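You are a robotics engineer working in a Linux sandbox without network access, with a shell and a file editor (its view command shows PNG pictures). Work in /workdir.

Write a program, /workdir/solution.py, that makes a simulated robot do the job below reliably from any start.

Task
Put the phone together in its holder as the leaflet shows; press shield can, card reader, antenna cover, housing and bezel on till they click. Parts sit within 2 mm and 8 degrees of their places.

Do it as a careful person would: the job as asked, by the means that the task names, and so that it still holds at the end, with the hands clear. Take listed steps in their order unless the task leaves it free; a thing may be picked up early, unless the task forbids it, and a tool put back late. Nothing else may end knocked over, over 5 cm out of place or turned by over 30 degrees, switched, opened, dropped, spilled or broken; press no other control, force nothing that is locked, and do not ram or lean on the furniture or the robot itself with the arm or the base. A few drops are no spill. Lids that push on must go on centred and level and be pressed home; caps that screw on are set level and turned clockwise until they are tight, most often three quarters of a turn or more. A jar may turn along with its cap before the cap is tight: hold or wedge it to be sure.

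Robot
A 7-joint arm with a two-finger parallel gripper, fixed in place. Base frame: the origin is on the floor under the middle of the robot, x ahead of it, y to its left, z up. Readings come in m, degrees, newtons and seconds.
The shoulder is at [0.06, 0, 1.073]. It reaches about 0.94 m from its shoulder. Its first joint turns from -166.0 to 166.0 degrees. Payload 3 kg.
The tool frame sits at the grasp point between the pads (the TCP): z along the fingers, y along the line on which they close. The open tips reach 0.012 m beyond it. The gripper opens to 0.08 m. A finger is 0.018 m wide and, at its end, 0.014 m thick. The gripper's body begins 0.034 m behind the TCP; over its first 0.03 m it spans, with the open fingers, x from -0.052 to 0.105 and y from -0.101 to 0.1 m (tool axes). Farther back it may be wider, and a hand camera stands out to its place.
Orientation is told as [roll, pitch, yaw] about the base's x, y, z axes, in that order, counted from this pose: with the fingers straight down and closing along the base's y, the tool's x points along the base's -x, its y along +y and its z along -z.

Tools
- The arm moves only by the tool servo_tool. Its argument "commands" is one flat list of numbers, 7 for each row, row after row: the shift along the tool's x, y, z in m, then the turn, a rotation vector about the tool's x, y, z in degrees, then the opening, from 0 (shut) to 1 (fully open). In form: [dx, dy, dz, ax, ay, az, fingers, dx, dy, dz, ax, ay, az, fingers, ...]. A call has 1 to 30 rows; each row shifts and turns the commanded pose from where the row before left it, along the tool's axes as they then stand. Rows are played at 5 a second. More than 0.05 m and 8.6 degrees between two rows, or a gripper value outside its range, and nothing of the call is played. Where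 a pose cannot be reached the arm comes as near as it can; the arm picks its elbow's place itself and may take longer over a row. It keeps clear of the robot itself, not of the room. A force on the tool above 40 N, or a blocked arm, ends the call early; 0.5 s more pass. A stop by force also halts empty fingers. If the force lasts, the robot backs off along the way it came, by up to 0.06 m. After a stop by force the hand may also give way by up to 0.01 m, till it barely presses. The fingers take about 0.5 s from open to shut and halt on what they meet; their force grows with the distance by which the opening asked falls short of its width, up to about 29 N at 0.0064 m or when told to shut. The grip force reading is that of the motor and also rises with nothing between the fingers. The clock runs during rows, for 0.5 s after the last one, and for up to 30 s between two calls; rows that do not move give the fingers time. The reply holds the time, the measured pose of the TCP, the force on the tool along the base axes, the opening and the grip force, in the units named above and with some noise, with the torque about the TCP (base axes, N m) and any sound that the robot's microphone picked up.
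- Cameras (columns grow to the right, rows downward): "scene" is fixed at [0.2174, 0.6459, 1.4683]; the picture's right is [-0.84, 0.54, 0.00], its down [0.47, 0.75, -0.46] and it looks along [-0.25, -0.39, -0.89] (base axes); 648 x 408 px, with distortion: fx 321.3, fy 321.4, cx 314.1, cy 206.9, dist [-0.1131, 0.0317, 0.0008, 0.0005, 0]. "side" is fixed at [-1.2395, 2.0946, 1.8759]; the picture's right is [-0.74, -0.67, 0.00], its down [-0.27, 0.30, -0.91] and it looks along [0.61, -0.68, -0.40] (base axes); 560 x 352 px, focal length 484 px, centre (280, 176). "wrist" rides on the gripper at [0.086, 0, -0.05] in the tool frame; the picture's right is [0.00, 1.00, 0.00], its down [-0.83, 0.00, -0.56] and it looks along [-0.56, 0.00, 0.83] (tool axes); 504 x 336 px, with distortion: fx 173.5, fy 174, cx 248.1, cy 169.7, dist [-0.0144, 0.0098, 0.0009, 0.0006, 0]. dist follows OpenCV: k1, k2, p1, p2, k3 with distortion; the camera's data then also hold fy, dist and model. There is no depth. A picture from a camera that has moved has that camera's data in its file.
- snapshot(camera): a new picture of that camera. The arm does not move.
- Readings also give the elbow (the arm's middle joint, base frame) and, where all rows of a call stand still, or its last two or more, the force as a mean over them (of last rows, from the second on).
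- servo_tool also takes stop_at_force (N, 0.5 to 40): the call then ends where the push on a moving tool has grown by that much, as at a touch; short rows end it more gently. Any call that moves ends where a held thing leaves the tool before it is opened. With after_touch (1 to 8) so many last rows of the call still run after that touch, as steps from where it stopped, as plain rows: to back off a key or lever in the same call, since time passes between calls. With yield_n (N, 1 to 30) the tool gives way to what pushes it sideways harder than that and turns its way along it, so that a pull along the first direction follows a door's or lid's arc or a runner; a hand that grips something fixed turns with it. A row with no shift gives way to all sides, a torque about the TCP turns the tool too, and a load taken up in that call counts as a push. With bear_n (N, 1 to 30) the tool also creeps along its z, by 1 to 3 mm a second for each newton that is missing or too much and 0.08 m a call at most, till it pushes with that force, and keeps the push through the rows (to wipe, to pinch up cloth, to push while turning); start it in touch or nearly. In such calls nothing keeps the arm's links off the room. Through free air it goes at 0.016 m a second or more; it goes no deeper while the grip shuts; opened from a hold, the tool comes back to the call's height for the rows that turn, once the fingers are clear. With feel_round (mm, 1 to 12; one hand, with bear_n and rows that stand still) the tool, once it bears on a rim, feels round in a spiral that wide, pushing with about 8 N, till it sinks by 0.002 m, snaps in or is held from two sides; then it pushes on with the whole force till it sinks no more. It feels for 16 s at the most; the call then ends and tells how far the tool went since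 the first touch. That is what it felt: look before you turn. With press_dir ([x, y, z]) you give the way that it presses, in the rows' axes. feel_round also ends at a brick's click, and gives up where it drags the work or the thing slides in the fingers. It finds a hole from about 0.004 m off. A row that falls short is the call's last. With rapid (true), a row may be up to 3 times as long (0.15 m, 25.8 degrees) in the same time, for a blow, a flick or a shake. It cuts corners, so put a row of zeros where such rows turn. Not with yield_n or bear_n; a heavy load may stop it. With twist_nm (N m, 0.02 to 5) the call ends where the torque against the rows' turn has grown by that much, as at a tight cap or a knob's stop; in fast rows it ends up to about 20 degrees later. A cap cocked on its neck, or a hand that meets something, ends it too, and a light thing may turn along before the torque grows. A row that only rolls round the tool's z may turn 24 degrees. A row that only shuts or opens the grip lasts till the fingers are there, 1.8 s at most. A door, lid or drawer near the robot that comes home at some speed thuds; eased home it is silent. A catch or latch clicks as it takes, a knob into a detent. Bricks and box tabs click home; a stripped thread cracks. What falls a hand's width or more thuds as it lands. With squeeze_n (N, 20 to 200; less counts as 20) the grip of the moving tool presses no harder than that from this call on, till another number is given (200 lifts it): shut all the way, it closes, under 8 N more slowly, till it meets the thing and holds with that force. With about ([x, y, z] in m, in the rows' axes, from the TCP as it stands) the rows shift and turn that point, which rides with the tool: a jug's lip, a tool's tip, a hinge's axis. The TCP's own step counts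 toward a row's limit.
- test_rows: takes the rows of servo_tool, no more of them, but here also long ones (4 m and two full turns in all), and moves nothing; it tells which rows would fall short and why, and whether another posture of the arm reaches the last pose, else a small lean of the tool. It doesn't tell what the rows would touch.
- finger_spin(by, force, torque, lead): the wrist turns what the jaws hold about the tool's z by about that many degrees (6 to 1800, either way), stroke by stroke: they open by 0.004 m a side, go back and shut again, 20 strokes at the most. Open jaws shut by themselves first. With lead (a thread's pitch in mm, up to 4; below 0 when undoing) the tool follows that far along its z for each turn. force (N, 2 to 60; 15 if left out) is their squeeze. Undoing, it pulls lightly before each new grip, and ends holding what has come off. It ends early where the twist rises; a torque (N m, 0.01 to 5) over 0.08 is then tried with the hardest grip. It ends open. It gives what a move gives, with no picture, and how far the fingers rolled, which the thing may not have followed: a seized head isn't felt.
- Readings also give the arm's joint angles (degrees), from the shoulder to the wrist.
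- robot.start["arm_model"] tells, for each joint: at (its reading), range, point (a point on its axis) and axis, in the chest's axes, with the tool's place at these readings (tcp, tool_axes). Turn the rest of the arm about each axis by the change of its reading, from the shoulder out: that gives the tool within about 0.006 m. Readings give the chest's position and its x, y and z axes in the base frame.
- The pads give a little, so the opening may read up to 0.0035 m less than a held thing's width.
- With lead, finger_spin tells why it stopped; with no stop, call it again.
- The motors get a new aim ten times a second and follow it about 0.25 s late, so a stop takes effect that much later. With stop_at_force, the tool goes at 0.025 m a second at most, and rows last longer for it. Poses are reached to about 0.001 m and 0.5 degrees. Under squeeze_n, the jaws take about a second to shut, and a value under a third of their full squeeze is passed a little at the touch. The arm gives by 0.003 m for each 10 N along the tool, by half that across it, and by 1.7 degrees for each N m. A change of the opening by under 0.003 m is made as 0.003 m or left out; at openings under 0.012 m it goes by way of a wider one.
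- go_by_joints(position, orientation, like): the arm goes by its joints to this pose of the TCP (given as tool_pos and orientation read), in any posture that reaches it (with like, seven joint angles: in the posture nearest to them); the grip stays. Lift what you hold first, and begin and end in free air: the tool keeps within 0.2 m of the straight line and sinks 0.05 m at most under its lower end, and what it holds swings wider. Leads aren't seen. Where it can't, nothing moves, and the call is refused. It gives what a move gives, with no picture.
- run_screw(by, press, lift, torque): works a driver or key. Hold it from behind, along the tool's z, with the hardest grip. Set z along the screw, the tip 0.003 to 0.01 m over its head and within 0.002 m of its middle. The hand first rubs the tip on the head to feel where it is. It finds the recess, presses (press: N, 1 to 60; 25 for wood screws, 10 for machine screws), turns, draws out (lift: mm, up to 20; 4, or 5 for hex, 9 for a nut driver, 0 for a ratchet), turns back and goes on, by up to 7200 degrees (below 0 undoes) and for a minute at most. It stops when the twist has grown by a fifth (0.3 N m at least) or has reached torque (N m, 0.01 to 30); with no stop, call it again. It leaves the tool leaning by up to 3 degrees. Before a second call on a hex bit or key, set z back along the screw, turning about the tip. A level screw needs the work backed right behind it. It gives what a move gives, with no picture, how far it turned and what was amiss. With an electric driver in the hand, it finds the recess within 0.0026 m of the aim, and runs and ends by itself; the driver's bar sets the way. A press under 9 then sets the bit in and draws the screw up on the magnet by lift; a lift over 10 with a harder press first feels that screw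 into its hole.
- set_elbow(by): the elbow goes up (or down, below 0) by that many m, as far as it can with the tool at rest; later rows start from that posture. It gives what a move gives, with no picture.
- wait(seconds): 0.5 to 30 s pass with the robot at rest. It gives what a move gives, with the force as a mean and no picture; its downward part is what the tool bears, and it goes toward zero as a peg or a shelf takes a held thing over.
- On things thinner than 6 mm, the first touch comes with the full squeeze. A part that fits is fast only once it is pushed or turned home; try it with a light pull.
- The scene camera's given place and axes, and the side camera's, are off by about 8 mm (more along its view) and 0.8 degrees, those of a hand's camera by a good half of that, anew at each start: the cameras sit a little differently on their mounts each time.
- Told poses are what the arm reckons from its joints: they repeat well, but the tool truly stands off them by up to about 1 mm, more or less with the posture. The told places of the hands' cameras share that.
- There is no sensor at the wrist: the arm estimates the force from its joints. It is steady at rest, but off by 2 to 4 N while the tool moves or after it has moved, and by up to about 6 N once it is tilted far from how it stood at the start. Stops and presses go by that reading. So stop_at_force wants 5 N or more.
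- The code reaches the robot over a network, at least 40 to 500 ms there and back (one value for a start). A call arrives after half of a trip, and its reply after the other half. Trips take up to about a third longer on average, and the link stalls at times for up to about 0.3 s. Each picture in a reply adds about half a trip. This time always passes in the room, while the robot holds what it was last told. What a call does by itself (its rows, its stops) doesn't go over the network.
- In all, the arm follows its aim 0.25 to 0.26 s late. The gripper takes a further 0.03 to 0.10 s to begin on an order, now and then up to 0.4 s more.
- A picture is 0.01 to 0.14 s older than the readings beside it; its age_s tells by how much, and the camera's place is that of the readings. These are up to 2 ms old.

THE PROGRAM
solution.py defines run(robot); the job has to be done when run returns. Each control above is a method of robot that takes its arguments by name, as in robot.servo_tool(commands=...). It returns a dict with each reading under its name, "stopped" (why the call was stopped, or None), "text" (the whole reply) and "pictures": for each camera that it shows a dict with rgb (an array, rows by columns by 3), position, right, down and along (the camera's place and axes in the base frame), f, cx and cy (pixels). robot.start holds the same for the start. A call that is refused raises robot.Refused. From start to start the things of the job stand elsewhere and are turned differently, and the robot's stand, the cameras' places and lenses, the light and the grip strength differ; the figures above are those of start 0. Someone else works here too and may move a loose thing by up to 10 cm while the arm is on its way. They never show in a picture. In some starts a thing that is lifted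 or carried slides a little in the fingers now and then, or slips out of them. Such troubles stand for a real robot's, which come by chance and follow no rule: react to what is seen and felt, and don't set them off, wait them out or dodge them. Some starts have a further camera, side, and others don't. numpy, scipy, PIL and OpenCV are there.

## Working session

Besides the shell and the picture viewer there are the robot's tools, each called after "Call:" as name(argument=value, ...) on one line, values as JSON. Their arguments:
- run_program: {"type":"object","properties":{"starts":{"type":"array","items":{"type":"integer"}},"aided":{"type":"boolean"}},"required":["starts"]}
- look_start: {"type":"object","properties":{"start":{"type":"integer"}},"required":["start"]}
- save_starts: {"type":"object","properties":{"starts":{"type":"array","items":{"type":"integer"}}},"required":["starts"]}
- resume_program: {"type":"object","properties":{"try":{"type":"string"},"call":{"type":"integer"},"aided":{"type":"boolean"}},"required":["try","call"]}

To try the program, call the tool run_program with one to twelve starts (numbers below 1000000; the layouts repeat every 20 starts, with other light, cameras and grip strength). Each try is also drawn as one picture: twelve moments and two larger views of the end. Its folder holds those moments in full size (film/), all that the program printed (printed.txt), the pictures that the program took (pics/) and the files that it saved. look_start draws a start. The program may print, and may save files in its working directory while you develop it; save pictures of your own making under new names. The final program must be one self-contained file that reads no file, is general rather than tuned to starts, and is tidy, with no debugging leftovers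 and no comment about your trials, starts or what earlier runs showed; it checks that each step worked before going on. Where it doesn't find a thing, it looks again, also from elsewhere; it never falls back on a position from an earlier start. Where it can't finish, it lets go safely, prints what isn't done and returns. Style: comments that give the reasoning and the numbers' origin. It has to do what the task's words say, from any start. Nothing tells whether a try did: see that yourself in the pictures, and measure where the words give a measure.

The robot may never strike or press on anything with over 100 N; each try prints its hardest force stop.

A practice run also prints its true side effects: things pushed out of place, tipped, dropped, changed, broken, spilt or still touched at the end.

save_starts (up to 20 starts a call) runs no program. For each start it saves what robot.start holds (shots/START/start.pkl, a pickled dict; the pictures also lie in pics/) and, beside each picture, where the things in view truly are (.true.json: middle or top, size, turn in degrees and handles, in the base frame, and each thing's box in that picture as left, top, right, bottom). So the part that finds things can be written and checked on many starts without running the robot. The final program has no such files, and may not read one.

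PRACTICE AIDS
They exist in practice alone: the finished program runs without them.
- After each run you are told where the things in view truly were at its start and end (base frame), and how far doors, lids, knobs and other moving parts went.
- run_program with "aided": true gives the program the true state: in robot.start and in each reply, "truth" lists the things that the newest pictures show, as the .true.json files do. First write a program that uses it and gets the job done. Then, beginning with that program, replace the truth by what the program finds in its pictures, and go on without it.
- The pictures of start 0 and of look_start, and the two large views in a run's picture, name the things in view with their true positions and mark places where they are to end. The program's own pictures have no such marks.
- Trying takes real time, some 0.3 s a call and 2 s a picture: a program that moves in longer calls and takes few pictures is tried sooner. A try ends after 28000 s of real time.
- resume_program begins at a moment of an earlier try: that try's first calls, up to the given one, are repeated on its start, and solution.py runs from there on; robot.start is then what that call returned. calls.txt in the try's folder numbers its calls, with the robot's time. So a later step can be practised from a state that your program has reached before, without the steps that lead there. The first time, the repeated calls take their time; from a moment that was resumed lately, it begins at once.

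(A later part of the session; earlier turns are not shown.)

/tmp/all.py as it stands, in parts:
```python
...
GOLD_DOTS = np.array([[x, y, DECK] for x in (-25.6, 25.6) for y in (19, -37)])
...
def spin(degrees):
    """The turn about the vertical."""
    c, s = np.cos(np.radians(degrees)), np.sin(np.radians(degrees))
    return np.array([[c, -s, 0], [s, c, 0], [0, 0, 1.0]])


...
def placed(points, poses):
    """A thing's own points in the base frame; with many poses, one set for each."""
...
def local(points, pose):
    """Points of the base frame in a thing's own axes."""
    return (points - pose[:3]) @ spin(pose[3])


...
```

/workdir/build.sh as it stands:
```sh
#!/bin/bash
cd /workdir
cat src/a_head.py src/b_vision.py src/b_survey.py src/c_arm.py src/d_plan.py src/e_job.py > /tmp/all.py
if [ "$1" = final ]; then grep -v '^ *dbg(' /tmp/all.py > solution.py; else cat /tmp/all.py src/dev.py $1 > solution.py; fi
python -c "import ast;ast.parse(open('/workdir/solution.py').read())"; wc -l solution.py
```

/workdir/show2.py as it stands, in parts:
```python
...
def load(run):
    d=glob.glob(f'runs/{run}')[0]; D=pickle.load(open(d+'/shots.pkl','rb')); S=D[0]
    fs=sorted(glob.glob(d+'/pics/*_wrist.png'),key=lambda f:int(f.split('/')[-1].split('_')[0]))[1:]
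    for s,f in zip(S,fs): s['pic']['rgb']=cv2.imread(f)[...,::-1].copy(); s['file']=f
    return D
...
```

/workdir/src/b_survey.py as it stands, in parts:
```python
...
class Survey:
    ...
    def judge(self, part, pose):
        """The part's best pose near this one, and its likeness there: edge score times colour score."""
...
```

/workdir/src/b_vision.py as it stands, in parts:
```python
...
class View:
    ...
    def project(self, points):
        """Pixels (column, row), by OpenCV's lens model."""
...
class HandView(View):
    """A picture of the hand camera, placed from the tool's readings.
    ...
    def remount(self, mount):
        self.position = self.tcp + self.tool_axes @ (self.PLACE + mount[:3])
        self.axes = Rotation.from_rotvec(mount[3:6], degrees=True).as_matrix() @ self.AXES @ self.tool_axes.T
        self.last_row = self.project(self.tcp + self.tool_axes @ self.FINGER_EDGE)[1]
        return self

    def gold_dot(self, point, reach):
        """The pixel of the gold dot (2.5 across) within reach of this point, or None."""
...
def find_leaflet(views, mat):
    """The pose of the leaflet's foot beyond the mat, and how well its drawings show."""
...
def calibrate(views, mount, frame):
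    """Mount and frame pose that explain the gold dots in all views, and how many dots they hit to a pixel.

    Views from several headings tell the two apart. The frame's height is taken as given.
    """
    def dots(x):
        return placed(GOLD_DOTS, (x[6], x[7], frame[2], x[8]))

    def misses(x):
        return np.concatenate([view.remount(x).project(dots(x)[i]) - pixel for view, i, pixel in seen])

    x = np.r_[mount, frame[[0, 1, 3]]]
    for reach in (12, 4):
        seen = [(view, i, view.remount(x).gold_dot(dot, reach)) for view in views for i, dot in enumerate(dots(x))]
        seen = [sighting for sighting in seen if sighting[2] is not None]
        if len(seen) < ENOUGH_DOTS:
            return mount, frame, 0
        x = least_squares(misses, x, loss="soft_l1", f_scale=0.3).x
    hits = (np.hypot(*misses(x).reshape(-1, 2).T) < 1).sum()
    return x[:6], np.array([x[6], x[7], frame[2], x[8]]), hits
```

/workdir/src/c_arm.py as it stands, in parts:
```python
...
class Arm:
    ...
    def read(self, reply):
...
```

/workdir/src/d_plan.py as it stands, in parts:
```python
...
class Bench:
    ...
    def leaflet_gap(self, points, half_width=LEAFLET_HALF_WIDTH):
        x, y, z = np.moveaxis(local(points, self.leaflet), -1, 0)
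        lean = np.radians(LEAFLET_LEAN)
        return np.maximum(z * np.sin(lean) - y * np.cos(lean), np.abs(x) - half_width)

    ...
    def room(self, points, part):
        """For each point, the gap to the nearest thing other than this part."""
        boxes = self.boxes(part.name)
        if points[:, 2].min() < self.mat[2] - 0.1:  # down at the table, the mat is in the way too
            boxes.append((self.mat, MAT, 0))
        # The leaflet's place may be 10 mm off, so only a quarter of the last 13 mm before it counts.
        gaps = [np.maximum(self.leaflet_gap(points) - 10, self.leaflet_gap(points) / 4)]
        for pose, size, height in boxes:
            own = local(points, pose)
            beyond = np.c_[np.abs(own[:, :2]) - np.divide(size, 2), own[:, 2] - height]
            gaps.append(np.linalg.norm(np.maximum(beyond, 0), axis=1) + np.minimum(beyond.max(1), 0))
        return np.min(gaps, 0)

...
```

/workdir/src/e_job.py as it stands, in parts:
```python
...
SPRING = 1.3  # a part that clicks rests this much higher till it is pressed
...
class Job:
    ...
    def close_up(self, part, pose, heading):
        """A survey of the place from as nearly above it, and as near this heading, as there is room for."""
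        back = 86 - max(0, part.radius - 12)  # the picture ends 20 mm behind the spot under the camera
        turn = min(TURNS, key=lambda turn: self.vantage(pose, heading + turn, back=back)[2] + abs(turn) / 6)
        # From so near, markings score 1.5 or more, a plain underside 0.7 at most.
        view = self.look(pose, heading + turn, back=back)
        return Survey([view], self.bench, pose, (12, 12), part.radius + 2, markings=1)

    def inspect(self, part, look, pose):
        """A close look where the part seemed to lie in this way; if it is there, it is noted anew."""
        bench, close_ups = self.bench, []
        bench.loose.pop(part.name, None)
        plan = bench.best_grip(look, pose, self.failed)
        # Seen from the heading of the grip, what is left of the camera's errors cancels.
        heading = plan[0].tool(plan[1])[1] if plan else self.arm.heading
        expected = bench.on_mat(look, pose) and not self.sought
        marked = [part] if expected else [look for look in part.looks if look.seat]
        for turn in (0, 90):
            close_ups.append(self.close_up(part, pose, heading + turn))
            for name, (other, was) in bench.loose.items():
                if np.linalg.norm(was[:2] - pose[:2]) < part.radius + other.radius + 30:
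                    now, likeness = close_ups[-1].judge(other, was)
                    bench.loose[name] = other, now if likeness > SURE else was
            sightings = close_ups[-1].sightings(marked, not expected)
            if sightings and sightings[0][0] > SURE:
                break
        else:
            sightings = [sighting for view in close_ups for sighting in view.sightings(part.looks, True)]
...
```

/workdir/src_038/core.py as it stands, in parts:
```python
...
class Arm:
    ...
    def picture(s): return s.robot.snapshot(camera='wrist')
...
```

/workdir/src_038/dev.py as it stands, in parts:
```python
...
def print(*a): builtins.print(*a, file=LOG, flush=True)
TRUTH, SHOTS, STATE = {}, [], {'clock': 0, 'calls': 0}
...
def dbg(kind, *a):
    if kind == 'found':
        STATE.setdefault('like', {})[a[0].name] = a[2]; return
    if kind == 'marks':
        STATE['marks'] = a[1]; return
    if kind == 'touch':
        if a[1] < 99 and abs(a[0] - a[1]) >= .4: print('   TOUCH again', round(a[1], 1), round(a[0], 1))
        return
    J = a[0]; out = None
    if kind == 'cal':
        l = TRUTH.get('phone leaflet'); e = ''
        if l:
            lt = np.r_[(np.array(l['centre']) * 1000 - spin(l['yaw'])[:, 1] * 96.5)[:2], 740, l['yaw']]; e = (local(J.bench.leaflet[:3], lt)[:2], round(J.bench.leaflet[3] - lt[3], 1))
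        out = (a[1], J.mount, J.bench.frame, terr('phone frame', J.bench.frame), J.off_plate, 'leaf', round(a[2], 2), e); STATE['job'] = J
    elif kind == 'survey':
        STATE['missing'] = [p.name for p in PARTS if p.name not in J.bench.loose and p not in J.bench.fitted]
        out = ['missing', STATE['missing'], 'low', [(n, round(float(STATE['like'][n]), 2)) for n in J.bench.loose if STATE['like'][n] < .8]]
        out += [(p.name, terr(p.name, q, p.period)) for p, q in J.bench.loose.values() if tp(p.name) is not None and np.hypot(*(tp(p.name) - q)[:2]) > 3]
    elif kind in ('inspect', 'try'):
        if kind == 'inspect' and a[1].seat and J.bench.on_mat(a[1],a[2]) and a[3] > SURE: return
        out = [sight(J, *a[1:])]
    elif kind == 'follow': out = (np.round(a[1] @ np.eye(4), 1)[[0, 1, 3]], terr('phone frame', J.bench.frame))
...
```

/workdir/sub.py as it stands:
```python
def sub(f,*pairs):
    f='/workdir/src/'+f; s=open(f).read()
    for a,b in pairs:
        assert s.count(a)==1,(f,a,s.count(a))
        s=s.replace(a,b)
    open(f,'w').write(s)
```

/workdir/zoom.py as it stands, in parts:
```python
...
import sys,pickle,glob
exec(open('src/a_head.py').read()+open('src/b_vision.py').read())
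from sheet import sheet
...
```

```bash
cd /workdir && grep " cal " runs/0[123]*/log.txt | awk '{ if ($6+0<20 && $5=="cal") print }' | cut -c1-260 | head; grep " cal 12" runs/03*/log.txt | cut -c1-260
```

```text
runs/027_start202/log.txt:  87  31 p12 cal 19 [ 1.8  0.3 -4.   0.2 -0.8  0.6] [535.2 180.5 747.8 -89.9] [ 0.5 -0.2 17.2] -0 t0 [0.4 0.1 0.  0.1] leaf 0.75 (array([-1.1, -1.2]), np.float64(1.1))
runs/027_start204/log.txt:  78  31 p12 cal 12 [-0.6 -4.4 -2.7  0.3 -0.2 -0.4] [462.8 505.4 746.7 -44.7] [-0.3  0.6 18.3] -0 t0 [-0.5 -0.4  0.   0.1] leaf 0.78 (array([1.1, 1.3]), np.float64(2.3))
runs/028_start200/log.txt:  76  30 p12 cal 19 [-2.1  2.9  3.8  1.2 -0.4  0.5] [322.  505.6 747.1 -44.9] [-0.2  0.3 17.9] -0 t0 [0.4 0.5 0.  0.1] leaf 0.96 (array([2. , 6.7]), np.float64(1.3))
runs/028_start202/log.txt:  84  31 p12 cal 18 [ 1.3  0.6 -4.2  0.  -0.6  0.8] [535.3 180.5 747.9 -89.8] [ 0.5 -0.3 17.1] -0 t0 [0.2 0.  0.  0. ] leaf 0.73 (array([ 0.5, -1. ]), np.float64(2.0))
runs/028_start204/log.txt:  75  31 p12 cal 14 [-0.3 -4.2 -2.5  0.5 -0.1 -0.2] [462.7 505.6 746.7 -44.6] [-0.1  0.5 18.3] -0 t0 [-0.8 -0.2  0.   0.1] leaf 0.79 (array([0.4, 3.3]), np.float64(2.4))
runs/029_start204/log.txt:  70  31 p12 cal 12 [-0.3 -4.1 -2.4  0.5 -0.1 -0.3] [462.8 505.4 746.6 -44.7] [-0.3  0.6 18.4] -0 t0 [-0.6 -0.4  0.   0.1] leaf 0.79 (array([-0.8,  1.2]), np.float64(1.6))
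runs/030_start204/log.txt:  78  31 p12 cal 12 [-0.4 -4.4 -2.4  0.5 -0.2 -0.5] [463.  505.5 746.6 -44.8] [-0.3  0.3 18.4] -0 t0 [-0.5 -0.5  0.   0. ] leaf 0.76 (array([-0.4,  5.4]), np.float64(-0.1))
runs/030_start204/log.txt:  78  31 p12 cal 12 [-0.4 -4.4 -2.4  0.5 -0.2 -0.5] [463.  505.5 746.6 -44.8] [-0.3  0.3 18.4] -0 t0 [-0.5 -0.5  0.   0. ] leaf 0.76 (array([-0.4,  5.4]), np.float64(-0.1))
```

```bash
cd /workdir && cat > t32.py <<'E'
import pickle,glob,sys
def dbg(*a): pass
exec(''.join(open(f'src/{f}.py').read() for f in('a_head','b_vision','b_survey','c_arm','d_plan')))
np.set_printoptions(suppress=True,linewidth=200,precision=1)
def views_of(d):
    S,fr,leaf=pickle.load(open(d+'/shots.pkl','rb'))[:3]
    fs=sorted(glob.glob(d+'/pics/*_wrist.png'))[1:]
    V=[]
    for s,f in list(zip(S,fs))[:12]:
        V.append(HandView(dict(s['pic'],rgb=cv2.imread(f)[...,::-1].copy()),s['tcp'],s['axes'],S[13]['mount']))
    t=S[5]['truth']['phone frame']
    return V,S[13]['mount'],np.array([t['centre'][0]*1000,t['centre'][1]*1000,747,t['yaw']])
if __name__=='__main__':
    V,m,fr=views_of(sys.argv[1]); m,fr,h=calibrate(V[2:10],m,fr); print(m,fr,h)
    rows=[]
    for v in V[2:10]:
        v.remount(m); row=[]; out=[]
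        for dot in placed(GOLD_DOTS,fr):
            p=v.project(dot); g=v.gold_dot(dot,4); out.append('-' if g is None else '%.1f'%np.hypot(*(g-p)))
            c=cv2.getRectSubPix(v.picture['rgb'],(24,24),tuple(map(float,p))); row.append(cv2.resize(c,(120,120),interpolation=cv2.INTER_NEAREST))
        print(out); rows.append(np.vstack(row))
    cv2.imwrite('v/a.png',np.hstack(rows+[cv2.resize(V[3].picture['rgb'],(720,480))])[...,::-1])
E
python t32.py runs/030_start204
```

```text
[-0.4 -4.4 -2.8  0.5 -0.2 -0.5] [463.  505.5 747.  -44.8] 12
['1.7', '1.0', '-', '-']
['2.3', '1.7', '1.9', '1.2']
['-', '0.3', '-', '0.8']
['0.3', '0.7', '0.2', '0.6']
['-', '-', '0.4', '0.5']
['0.2', '0.0', '0.1', '0.1']
['2.4', '-', '2.6', '-']
['4.3', '3.1', '4.8', '3.2']
```

View /workdir/v/a.png

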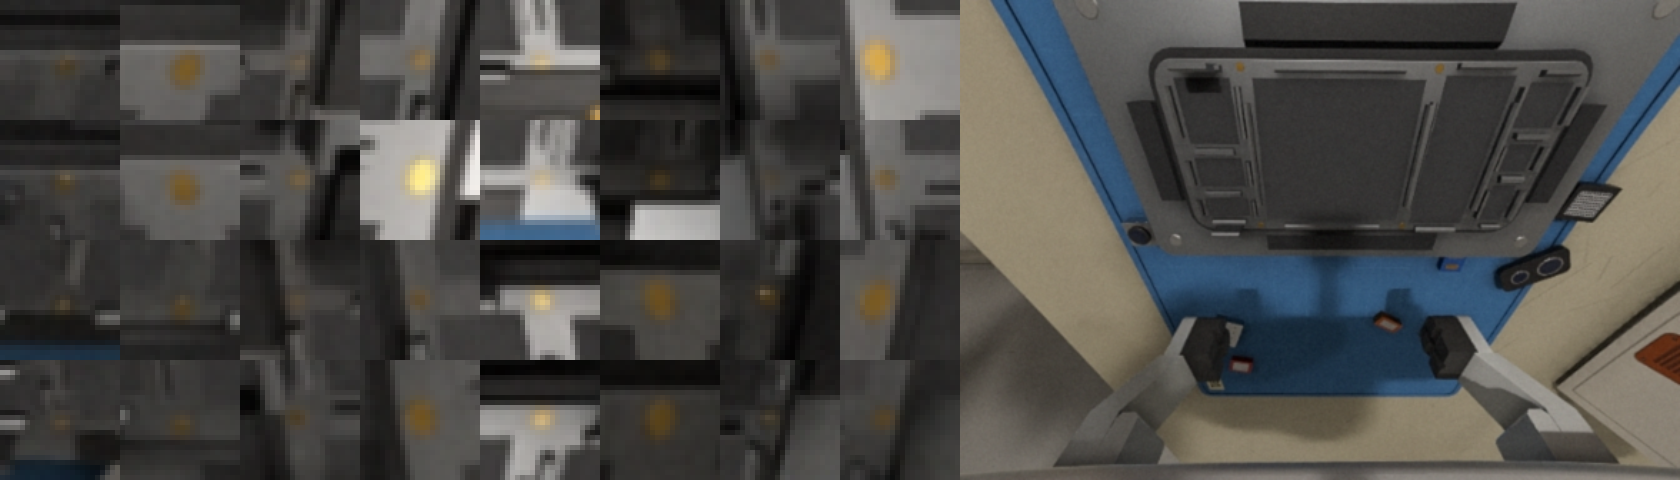

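```bash
cd /workdir && cat > t33.py <<'E'
from t32 import *
for d in sys.argv[1:]:
    V,m,fr=views_of(d); V=V[2:10]; m,f2,h=calibrate(V,m,fr)
    seen=[(k,i,v.remount(m).gold_dot(dot,4)) for k,v in enumerate(V) for i,dot in enumerate(placed(GOLD_DOTS,f2))]; seen=[s for s in seen if s[2] is not None]
    def mis(x):
        D=placed(GOLD_DOTS,(x[6],x[7],747,x[8])); return np.concatenate([V[k].remount(x).project(D[i])-p for k,i,p in seen])
    r=least_squares(mis,np.r_[m,f2[[0,1,3]]]); x=r.x
    print(d,len(seen),h,m,'lsq',x[:6],'rms %.2f'%r.fun.std(), 'frame err',x[6:]-fr[[0,1,3]])
    # per view: implied shift of the frame (base xy), with the robust mount
    out=[]
    for k,v in enumerate(V):
        s=[(i,p) for kk,i,p in seen if kk==k]; v.remount(m)
        if not s: out.append('-'); continue
        q=least_squares(lambda y:np.concatenate([v.project(placed(GOLD_DOTS,f2)[i]+(y[0],y[1],0))-p for i,p in s]),[0,0])
        out.append('%s%.1f'%(q.x,q.fun.std()))
    print('   ',*out)
E
python t33.py runs/030_start204 runs/029_start204 runs/027_start202 runs/028_start200 runs/037_start307 runs/038_start34[1-4]; sed -n 1,22p runs/030_start204/calls.txt | cut -c1-200
```

```text
runs/030_start204 24 12 [-0.4 -4.4 -2.8  0.5 -0.2 -0.5] lsq [-0.5 -3.3 -2.8  0.4  0.2 -0.4] rms 1.24 frame err [-0.1 -0.3  0.1]
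    [0.9 0. ]0.3 [ 0.7 -0.2]0.5 [ 0.  -0.4]0.1 [-0.2 -0.1]0.1 [-0.1 -0.2]0.1 [0. 0.]0.1 [-0.8  1.2]0.2 [-1.2  1.2]0.2
runs/029_start204 24 12 [-0.3 -4.1 -2.8  0.5 -0.1 -0.3] lsq [-0.1 -3.4 -2.8  0.6  0.2 -0.2] rms 1.23 frame err [-0.3 -0.5  0.2]
    [1.2 0.4]0.3 [1. 0.]0.4 [-0.1 -0.2]0.1 [-0.  -0.3]0.1 [ 0.  -0.1]0.2 [-0.3 -0.1]0.2 [-0.4  1.3]0.1 [-0.9  0.9]0.1
runs/027_start202 24 19 [ 1.8  0.2 -3.2  0.2 -0.8  0.6] lsq [ 1.9  0.2 -3.2  0.3 -0.7  0.6] rms 0.55 frame err [0.2 0.4 0.1]
    [-0.3  0.4]0.1 [-0.3  0.1]0.1 [0.1 0. ]0.1 [0.1 0.1]0.1 [0.1 0. ]0.1 [ 0.3 -0.1]0.3 [ 0.4 -0.6]0.1 [-0.1 -0.6]0.1
runs/028_start200 20 19 [-2.1  2.9  3.9  1.2 -0.4  0.5] lsq [-3.   2.9  3.3  0.6 -0.5  0.5] rms 0.25 frame err [-0.  -0.5  0.1]
    [-0.2 -0. ]0.0 [ 0.2 -0.1]0.4 [-0.2 -0.1]0.1 [ 0.2 -0.1]0.3 [ 0. -0.]0.1 [-0.1 -0.1]0.3 [ 0.1 -0.1]0.1 [-0.1  0.1]0.1
runs/037_start307 24 24 [-1.3 -2.1 -0.6  0.3  0.2 -0.3] lsq [-1.3 -2.1 -0.5  0.3  0.2 -0.4] rms 0.27 frame err [-0.3 -0.4 -0. ]
    [-0.  0.]0.1 [-0.1 -0.3]0.1 [-0.   0.2]0.1 [-0.1  0. ]0.1 [0.1 0. ]0.1 [-0.  0.]0.1 [0.1 0.2]0.0 [ 0.1 -0. ]0.1
runs/038_start341 26 26 [ 0.7  4.4  5.   0.1  0.1 -0.3] lsq [ 0.7  4.4  5.   0.1  0.1 -0.3] rms 0.22 frame err [ 0.2  0.1 -0.1]
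    [-0.1 -0. ]0.1 [-0. -0.]0.1 [-0.  -0.1]0.1 [0.1 0.1]0.2 [-0.2 -0.2]0.1 [-0.1 -0.1]0.1 [-0. -0.]0.1 [0.  0.1]0.1
runs/038_start342 24 24 [ 1.8 -3.4  0.6  0.1  0.  -0.1] lsq [ 1.8 -3.5  0.6  0.1  0.  -0.1] rms 0.17 frame err [-0.3  0.2  0.1]
    [ 0.  -0.1]0.1 [-0.1 -0.1]0.1 [-0.  0.]0.0 [0.1 0.1]0.1 [-0.   0.1]0.0 [-0.1 -0.1]0.1 [0.2 0.2]0.1 [0. 0.]0.1
runs/038_start343 29 27 [-1.  -2.1  8.5  0.2 -0.2 -0.1] lsq [-1.  -2.1  8.5  0.2 -0.2 -0.1] rms 0.31 frame err [-0.2  0.2 -0. ]
    [-0.2  0.2]0.1 [-0.1 -0. ]0.1 [-0.6  0.2]0.1 [0.1 0. ]0.1 [-0.1  0.2]0.2 [ 0.1 -0. ]0.1 [0.1 0.1]0.1 [ 0.  -0.3]0.2
runs/038_start344 24 24 [-2.4  0.  -1.2  0.   0.4 -0. ] lsq [-2.3 -0.1 -1.2  0.1  0.4 -0. ] rms 0.29 frame err [ 0.1 -0.3 -0.1]
    [-0.2  0.1]0.1 [-0.1 -0. ]0.1 [0.2 0.5]0.1 [ 0.  -0.1]0.1 [ 0.3 -0.1]0.1 [-0.1  0.1]0.1 [0.3 0.2]0.1 [ 0.1 -0.1]0.2
1 4.4 s servo_tool
2 5.5 s servo_tool
3 5.6 s snapshot
4 7.2 s servo_tool
5 7.3 s snapshot
6 35.7 s servo_tool
7 35.9 s snapshot
8 37.2 s servo_tool
9 37.5 s snapshot
10 40.8 s servo_tool
11 41.0 s snapshot
12 42.3 s servo_tool
13 42.5 s snapshot
14 45.8 s servo_tool
15 46.0 s snapshot
16 47.5 s servo_tool
17 47.6 s snapshot
18 50.9 s servo_tool
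19 51.1 s snapshot
20 52.4 s servo_tool
21 52.6 s snapshot
22 57.4 s servo_tool
```

```bash
cd /workdir && for r in 027 028 029 030; do echo $r $(grep -c " put " runs/${r}_start204/log.txt) $(grep FINAL runs/${r}_start204/log.txt | cut -c1-100); done; grep -E " (pick|put) " runs/027_start204/log.txt | cut -c1-130 | head -50
cat > t34.py <<'E'
from t32 import *
import re
seen_starts=set()
for d in sorted(glob.glob('runs/02[4-9]*')+glob.glob('runs/03[0-8]*')):
    n=d.split('start')[1]
    if n in seen_starts: continue
    try: V,m,fr=views_of(d)
    except Exception: continue
    seen_starts.add(n)
    V=V[2:10]; m,f2,h=calibrate(V,m,fr)
    seen=[(k,i,v.remount(m).gold_dot(dot,4)) for k,v in enumerate(V) for i,dot in enumerate(placed(GOLD_DOTS,f2))]; seen=[s for s in seen if s[2] is not None]
    def mis(x):
        D=placed(GOLD_DOTS,(x[6],x[7],747,x[8])); return np.concatenate([V[k].remount(x).project(D[i])-p for k,i,p in seen])
    if not seen: print(n,'none'); continue
    r=least_squares(mis,np.r_[m,f2[[0,1,3]]],loss='soft_l1',f_scale=1)
    e=np.hypot(*r.fun.reshape(-1,2).T)
    print(f'{n}:{len(seen)}/{h}/{(e<2.5).sum()}/{r.fun.std():.2f}',end=' ')
E
timeout 500 python t34.py
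```

```text
027 0 FINAL 0 []
028 0 FINAL 0 []
029 0 FINAL 0 []
030 20 FINAL 13 [('small camera', '[2. 0.4 0.4] -0 t0'), ('earpiece', '[2.2 0.4 0.4] -0 t0')]
 162  67 p27 pick CARD READER like 1.70 t90 s5.5 l36 g4 -10 [-0.1 -0.5  0.3] 0 t0 floor 1.9 [-0.  -0.8]
 350 151 p48 pick CARD READER like 2.06 t90 s5.5 l36 g4 -10 [-0.8 -0.5  0.3] 0 t180 floor -0.3 [0.4 0.4]
 419 190 p53 pick CAMERA BEZEL like 1.48 t90 s0 l0 g4 None [-1.1 -0.   0.3] -1 t0 floor -0.1 [ 0.5 -0.5]
 452 208 p54 pick CAMERA BEZEL like 1.71 t90 s5 l36 g4 -10 [-1.   0.1  0.3] -1 t0 floor 0.3 [ 0.2 -0.1]
 558 252 p59 pick CAMERA BEZEL like 1.28 t90 s5 l36 g4 -10 [-0.7 -0.9  0.3] -1 t180 floor 0.0 [-0.1 -0.1]
 872 331 p81 pick CAMERA BEZEL like 0.96 t90 s0 l0 g4 None [-1.1 -0.5  0.7] -2 t180 floor 0.4 [ 0.6 -0.4]
 928 355 p83 pick CAMERA BEZEL like 1.39 t270 s5 l36 g4 -10 [1.3 1.2 0.3] -1 t180 floor -0.2 [-0.1 -0.8]
1090 420 p101 pick CAMERA BEZEL like 0.94 t90 s-0.2 l36 g4 -10 [-16.3  -4.8  -6.7] 5 t91 floor 8.7 [-0.5  1.1]
1106 428 p102 pick POUCH BATTERY like 1.38 t90 s0 l0 g4 None [ 0.3 -0.6  0.3] 90 t0 floor -0.1 [ 0.2 -0.1]
1139 446 p103 pick POUCH BATTERY like 1.32 t90 s19 l36 g4 -10 [0.6 0.1 0.3] 90 t0 floor -0.5 [ 0.  -0.2]
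106:24/24/24/0.22 108:24/22/24/0.32 109:24/22/24/0.48 113:24/22/24/0.37 114:24/24/24/0.20 115:20/20/20/0.23 116:24/24/24/0.30 117:22/22/22/0.27 118:24/24/24/0.27 119:24/19/24/0.46 14:11/2/4/4.84 205:24/24/24/0.32 206:24/21/24/0.50 208:24/24/24/0.18 209:23/23/23/0.31 212:23/23/23/0.28 215:24/24/24/0.20 216:24/24/24/0.19 217:22/22/22/0.24 218:24/24/24/0.25 219:24/23/24/0.39 200:20/20/20/0.18 201:24/24/24/0.23 202:24/19/24/0.55 203:24/24/24/0.21 204:24/12/20/1.20 207:24/21/24/0.45 210:24/24/24/0.22 211:22/22/22/0.23 220:24/22/24/0.36 221:20/20/20/0.18 222:24/23/24/0.38 223:22/22/22/0.27 225:24/24/24/0.35 229:26/26/26/0.24 230:22/22/22/0.22 231:22/22/22/0.28 233:24/22/24/0.41 234:22/20/22/0.31 235:26/25/26/0.33 236:22/22/22/0.21 237:24/22/24/0.34 238:24/24/24/0.31 239:20/20/20/0.20 249:24/23/24/0.40 307:24/24/24/0.27 310:24/24/24/0.19 311:24/23/24/0.35 312:24/24/24/0.20 314:24/23/24/0.40 315:22/22/22/0.22 316:24/24/24/0.26 317:20/20/20/0.27 318:24/24/24/0.26 320:24/24/24/0.11 327:20/20/20/0.31 329:24/23/24/0.20 341:26/26/26/0.22 342:24/24/24/0.17 343:29/27/29/0.31 344:24/24/24/0.29 345:22/22/22/0.17 346:24/24/24/0.24 347:24/24/24/0.27 348:24/24/24/0.28 351:24/20/24/0.48 353:24/24/24/0.26 357:24/24/24/0.29 358:24/24/24/0.28 
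```

```bash
cd /workdir && python - <<'E'
import pickle,numpy as np
np.set_printoptions(suppress=True,linewidth=200,precision=2)
from scipy.spatial.transform import Rotation
for d in ('runs/030_start204','runs/037_start307'):
  S=pickle.load(open(d+'/shots.pkl','rb'))[0]
  for s in S[2:10]:
    t=s['truth'].get('phone frame'); p=s['pic']
    print(t['centre'],t['yaw'],s['tcp'],(np.array(p['position'])*1000-s['tcp'])@s['axes'],np.array(p['along'])@s['axes']*100,p.get('age_s'))
E
grep -E " (put|seat) " runs/030_start204/log.txt | cut -c1-130 | head -40
```

```text
[0.463, 0.506, 0.774] -45.0 [452.5 500.6 806. ] [ 87.2   -1.07 -49.79] [-56.38  -0.04  82.6 ] 0.039
[0.463, 0.506, 0.774] -45.0 [499.1 454.2 806.9] [ 87.38  -0.62 -50.01] [-56.38   0.01  82.59] 0.026
[0.463, 0.506, 0.774] -45.0 [453.2 499.6 805.8] [ 87.14   1.38 -49.79] [-56.19  -0.24  82.72] 0.037
[0.463, 0.506, 0.774] -45.0 [497.1 545.  806.2] [ 87.09   1.08 -49.85] [-56.19  -0.1   82.72] 0.05
[0.463, 0.506, 0.774] -45.0 [453.4 500.4 806.1] [ 84.99   0.85 -49.81] [-56.11   0.02  82.78] 0.051
[0.463, 0.506, 0.774] -45.0 [406.7 544.6 806.5] [ 85.11   1.05 -49.75] [-56.2   -0.02  82.71] 0.028
[0.463, 0.506, 0.774] -45.0 [453.4 499.7 806.3] [ 85.3   -1.13 -50.05] [-56.23   0.1   82.7 ] 0.049
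[0.463, 0.506, 0.774] -45.0 [407.2 453.5 805.5] [ 85.41  -0.88 -50.35] [-56.31   0.21  82.64] 0.039
[0.428, 0.612, 0.774] -45.0 [417.1 604.9 809.5] [ 85.8    1.22 -49.7 ] [-56.24   0.05  82.68] 0.13
[0.428, 0.612, 0.774] -45.0 [463.3 559.9 809.7] [ 86.05   1.51 -49.8 ] [-56.15   0.04  82.75] 0.127
[0.428, 0.612, 0.774] -45.0 [417.4 605.6 810.1] [ 85.05  -0.15 -49.65] [-56.16  -0.03  82.75] 0.134
[0.428, 0.612, 0.774] -45.0 [462.9 650.8 808.2] [ 84.97  -0.3  -49.76] [-56.38   0.06  82.59] 0.126
[0.428, 0.612, 0.774] -45.0 [418.2 604.6 810.3] [ 86.73  -1.23 -49.6 ] [-56.34  -0.04  82.63] 0.137
[0.428, 0.612, 0.774] -45.0 [371.5 650.5 808.3] [ 86.39  -1.23 -49.9 ] [-56.21  -0.07  82.71] 0.125
[0.428, 0.612, 0.774] -45.0 [417.2 605.  810. ] [ 87.38   0.35 -50.24] [-56.21  -0.07  82.71] 0.132
[0.428, 0.612, 0.774] -45.0 [372.8 559.1 809.7] [ 87.54  -0.12 -49.7 ] [-56.27   0.05  82.67] 0.13
 178  75 p27 put [0. 0.] high -0.1 [0.3 0.4]
 183  80 p28 seat [0.4 0.4] -1.1 like 1.63 m2.3 [-0.4  0.2  0.4] -0 t0
 223 100 p29 put [0. 0.] high 1.7 [-0.5  0.4]
 230 104 p29 put [-1.2  0. ] high 1.8 [-0.7  0.6]
 238 108 p29 put [ 0.  -1.2] high 1.3 [ 0.4 -0.7]
 243 110 p29 put [ 0.  -1.2] high 0.5 [0.9 0.1]
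 249 115 p30 seat [-0.3  0.2] -0.4 like 2.05 m2.8 [-0.6  0.2  0.4] -0 t0
 283 134 p31 put [0. 0.] high 0.4 [-0.4  0.3]
 288 139 p32 seat [0.2 0.1] -0.3 like 2.77 m2.9 [-0.2  0.1  0.4] -0 t0
 371 181 p36 put [0. 0.] high 1.6 [-0.6  0.1]
 376 183 p36 put [0. 0.] high 0.5 [0.3 0.5]
 381 188 p37 seat [0.9 0.5] -0.9 like 1.94 m2.5 [0.  0.2 0.4] -0 t0
 469 230 p41 put [0. 0.] high 0.7 [0.  0.8]
 474 235 p42 seat [-0.6  1.2] -0.3 like 1.67 m2.5 [-0.6  1.1  0.4] -0 t0
 514 256 p43 put [0. 0.] high 1.2 [0.1 1.2]
 520 259 p43 put [0. 0.] high -0.6 [0.2 0.7]
 526 264 p44 seat [-0.4 -0.1] 0.0 like 1.47 m2.0 [-0.4  0.3  0.4] -0 t0
 535 270 p45 seat [-0.1  0.4] -0.3 like 1.50 m2.0 [0.6 1.  0.4] -0 t0
 544 276 p46 seat [-0.2  0.5] 0.3 like 1.32 m2.0 [-0.6  1.1  0.4] -0 t0
 553 282 p47 seat [-0.6 -0.1] 0.3 like 1.48 m2.0 [-0.4  0.3  0.4] -0 t0
 599 303 p48 put [0. 0.] high 0.9 [-0.1  0.7]
 606 306 p48 put [0. 0.] high 0.5 [-0.4  0.9]
 613 312 p49 seat [-0.6  0.6] -0.4 like 1.83 m2.4 [-0.4  1.   1.9] -0 t0
 662 337 p50 put [0. 0.] high 0.2 [-0.  -0.2]
 667 342 p51 seat [-0.4  0.3] -0.1 like 1.90 m3.0 [0.6 0.9 0.4] -0 t0
 677 348 p52 seat [-0.3  0.4] 0.0 like 1.94 m3.0 [0.6 0.9 0.4] -0 t0
 713 367 p53 put [0. 0.] high 0.1 [0.2 0.1]
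 718 372 p54 seat [-0.3  1. ] 0.0 like 1.74 m2.8 [0.7 1.  1.6] -0 t0
 771 399 p55 put [0. 0.] high -0.1 [-0.3  0.9]
 777 404 p56 seat [-0.2  0.8] -0.9 like 2.02 m2.5 [0.2 0.9 1.6] -1 t0
 861 447 p60 put [0. 0.] high 0.6 [ 0.1 -0. ]
 865 452 p61 seat [ 0.3 -0.1] 0.0 like 1.67 m2.8 [0.5 0.7 0.4] -0 t0
 876 458 p62 seat [-0.1  0.8] 0.0 like 1.81 m2.5 [1.3 0.7 0.4] -0 t0
 888 464 p63 seat [0.5 1.1] -0.4 like 2.09 m2.7 [1.  0.8 0.4] -0 t0
 897 470 p64 seat [0.2 0.9] 0.0 like 2.83 m3.0 [0.8 1.3 0.4] -0 t0
 909 476 p65 seat [0.1 0.8] -0.1 like 1.72 m3.0 [0.5 0.7 0.4] -0 t0
 946 495 p66 put [0. 0.] high 0.6 [0.7 0.7]
 951 500 p67 seat [0.2 0.1] 0.0 like 1.65 m2.4 [1.3 0.9 1.7] -0 t0
1002 528 p68 put [0. 0.] high -0.6 [ 0.5 -0.2]
1007 533 p69 seat [1.7 0.2] -0.3 like 1.43 m2.2 [2.9 0.7 2.1] -0 t1
```

```bash
cd /workdir && python - <<'E'
from sub import sub
sub('b_vision.py',
('loss="soft_l1", f_scale=0.3).x','loss="soft_l1").x'),
("    hits = (np.hypot(*misses(x).reshape(-1, 2).T) < 1).sum()\n","    hits = (np.hypot(*misses(x).reshape(-1, 2).T) < 2.5).sum()  # pixels: the 1 mm that a told pose may be off\n"),
("and how many dots they hit to a pixel.","and how many of the dots they hit."))
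sub('e_job.py',
('''        for turn in (0, 90):
            pose, likeness = self.close_up(part, seat, heading + turn).judge(part, seat + (0, 0, SPRING * part.clicks, 0))
''','''        unpressed = seat + (0, 0, SPRING * part.clicks, 0)
        for turn in (0, 90):
            pose, likeness = self.close_up(part, seat, heading + turn).judge(part, unpressed)
'''))
s=open('src/dev.py').read()
s=s.replace("    if kind == 'marks':","    if kind == 'leaf':\n        STATE['leaf'] = a[0]; return\n    if kind == 'marks':").replace("'leaf', round(a[2], 2), e)","'leaf', round(STATE['leaf'], 2), e)")
open('src/dev.py','w').write(s)
E
OMP_NUM_THREADS=1 timeout 300 python t8.py 2>&1 | cut -c1-200; ./build.sh
```

```text
0 -18 1.4 
1 -27 1.6 
2 -21 1.3 
3 -10 1.8 
4 -6 2.6 earpiec D t0 s0 l0 g2 r1.9
5 -19 1.4 haptic  D t0 s-3.5 l0 g2 r2.4
6 -23 1.6 
7 -14 1.7 
8 -6 1.2 
9 -25 6.9 earpiec D t0 s-3 l0 g4 r1.8 | card re D t0 s0 l0 g4 r2.1
10 -14 1.2 main ca D t0 s-2.5 l0 g4 r1.1 | haptic  D t0 s-3.5 l0 g4 r1.7
11 -6 1.3 
12 -24 1.4 antenna D t0 s-5 l0 g2 r1.6
13 2 1.5 
14 -21 1.9 
15 -24 1.6 
16 -8 1.2 
17 -13 1.5 
18 -21 6.2 
19 -14 10.5 
1630 solution.py
```

```bash
cd /workdir && cat > t35.py <<'E'
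import pickle,glob,sys
def dbg(*a): pass
exec(''.join(open(f'src/{f}.py').read() for f in('a_head','b_vision','b_survey','c_arm','d_plan')))
np.set_printoptions(suppress=True,linewidth=200,precision=1)
D=[];done=set()
for d in sorted(glob.glob('runs/03[0-8]*'))[::-1]:
    n=int(d.split('start')[1])
    if n in done or n<100: continue
    try: S,fr,leaf=pickle.load(open(d+'/shots.pkl','rb'))[:3]; l=S[12]['truth']['phone leaflet']; t=S[5]['truth']['phone frame']
    except Exception: continue
    done.add(n); fs=sorted(glob.glob(d+'/pics/*_wrist.png'))[1:]
    V=[HandView(dict(s['pic'],rgb=cv2.imread(f)[...,::-1].copy()),s['tcp'],s['axes'],S[13]['mount']) for s,f in list(zip(S,fs))[:2]]
    D.append((n,V,np.array([t['centre'][0]*1000,t['centre'][1]*1000,747,t['yaw']]),np.r_[(np.array(l['centre'])*1000-spin(l['yaw'])[:,1]*96.5)[:2],740,l['yaw']]))
D=D[:40]
for LEAFLET_DRAWINGS in eval(sys.argv[1]):
    E=[]
    for n,V,mat,lt in D:
        p,fit=find_leaflet(V,mat)
        ends=[local(placed((x,0,0),p),lt)[1] for x in (-210,0,210)]
        E.append([*local(p[:3],lt)[:2],p[3]-lt[3],fit*10,*ends])
    E=np.array(E); print(len(E),LEAFLET_DRAWINGS,'\nmean',E.mean(0),'\nsd',E.std(0),'\nmin',E.min(0),'\nmax',E.max(0),flush=True)
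E
(OMP_NUM_THREADS=1 timeout 550 python t35.py "[((-27, 49, 17, 31, -25), (125, 44, 15, 29, 0), (151, 133, 13, 25, -22),(-150, 25, 30, 12, 0))]" > /tmp/a1.txt 2>&1 &) ; OMP_NUM_THREADS=1 timeout 550 python t35.py "[((-25, 50, 17, 31, -25), (127, 47, 15, 29, 0), (153, 136, 13, 25, -22),(-148, 24, 30, 12, 0))]"  > /tmp/a2.txt 2>&1; sleep 8; cat /tmp/a1.txt /tmp/a2.txt
```

```text
40 ((-27, 49, 17, 31, -25), (125, 44, 15, 29, 0), (151, 133, 13, 25, -22), (-150, 25, 30, 12, 0)) 
mean [ 1.7  1.8  1.   8.3 -1.8  1.8  5.4] 
sd [2.  2.2 0.9 1.  3.9 2.2 4. ] 
min [-3.7 -2.3 -0.8  6.  -7.9 -2.3 -2.3] 
max [ 4.8  7.5  2.5 10.1  6.3  7.5 13.9]
40 ((-25, 50, 17, 31, -25), (127, 47, 15, 29, 0), (153, 136, 13, 25, -22), (-148, 24, 30, 12, 0)) 
mean [-1.2  0.2  0.1  8.2  0.   0.2  0.5] 
sd [2.3 2.  0.9 1.  4.1 2.  3.3] 
min [-7.8 -4.4 -2.2  6.  -6.7 -4.4 -5.7] 
max [ 2.9  5.7  1.8  9.9 10.9  5.7  6.6]
```

```bash
cd /workdir && python - <<'E'
from sub import sub
sub('a_head.py',("""((-27, 49, 17, 31, -25), (125, 44, 15, 29, 0), (151, 133, 13, 25, -22),
                    (-150, 25, 30, 12, 0))""","""((-26, 50, 17, 31, -25), (126, 47, 15, 29, 0), (152, 136, 13, 25, -22), (-149, 24, 30, 12, 0))"""))
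sub('d_plan.py',("""        # The leaflet's place may be 10 mm off, so only a quarter of the last 13 mm before it counts.
        gaps = [np.maximum(self.leaflet_gap(points) - 10, self.leaflet_gap(points) / 4)]
""","""        # The leaflet's place may be 10 mm off, so only a tenth of the last 17 mm before it counts.
        gaps = [np.maximum(self.leaflet_gap(points) - 15, self.leaflet_gap(points) / 10)]
"""))
E
(OMP_NUM_THREADS=1 timeout 550 python t31.py 3 1000 > /tmp/a1.txt 2>&1;  OMP_NUM_THREADS=1 timeout 300 python t8.py >> /tmp/a1.txt ) & OMP_NUM_THREADS=1 timeout 550 python t29.py 2 100 > /tmp/a2.txt 2>&1; wait; cat /tmp/a1.txt /tmp/a2.txt | cut -c1-430
```

```text
6 6 main camera NONE at [-200.   114.8] d893 leaf 44 way False slide None
6 2 loudspeaker NONE at [-198.   113.6] d891 leaf 65 way False slide None
7 7 small camera NONE at [-171.5  118.8] d882 leaf 38 way True slide [-12.4 -46.4   0. ]
7 3 card reader NONE at [-170.2  117.8] d880 leaf 109 way True slide [-12.4 -46.4   0. ]
7 15 camera bezel NONE at [-42.  114.5] d835 leaf 94 way True slide [-46.4  12.4   0. ]
1000 2 [((-20, 0.0), 46), ((-20, 15.0), 8), ((-12, 0.0), 113), ((-12, 15.0), 15), ((-12, 30.0), 3), ((0, 0.0), 723), ((0, 15.0), 33), ((0, 30.0), 6), ((12, 0.0), 7), ((24, 0.0), 18), ((24, 15.0), 3), ((30, 0.0), 7), ((30, 15.0), 1), ((36, 0.0), 5), ((36, 15.0), 6), ((36, 30.0), 1)] 191.7873179912567
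0 -18 0.9 
1 -27 1.0 
2 -21 1.0 
3 -10 1.1 
4 -6 1.7 earpiec D t0 s0 l0 g2 r1.9
5 -19 1.0 haptic  D t0 s-3.5 l0 g2 r2.4
6 -23 1.1 
7 -14 1.3 
8 -6 1.7 
9 -25 8.3 
10 -14 1.9 
11 -6 1.3 
12 -24 0.9 antenna D t0 s-5 l0 g2 r1.6
13 2 0.9 
14 -21 1.5 small c D t0 s0 l0 g4 r1.4 | card re D t0 s0 l0 g4 r1.2
15 -24 1.0 
16 -8 1.3 
17 -13 1.7 
18 -21 5.5 
19 -14 10.7 
100 0
```

```bash
cd /workdir && ./build.sh
```

```text
1629 solution.py
```

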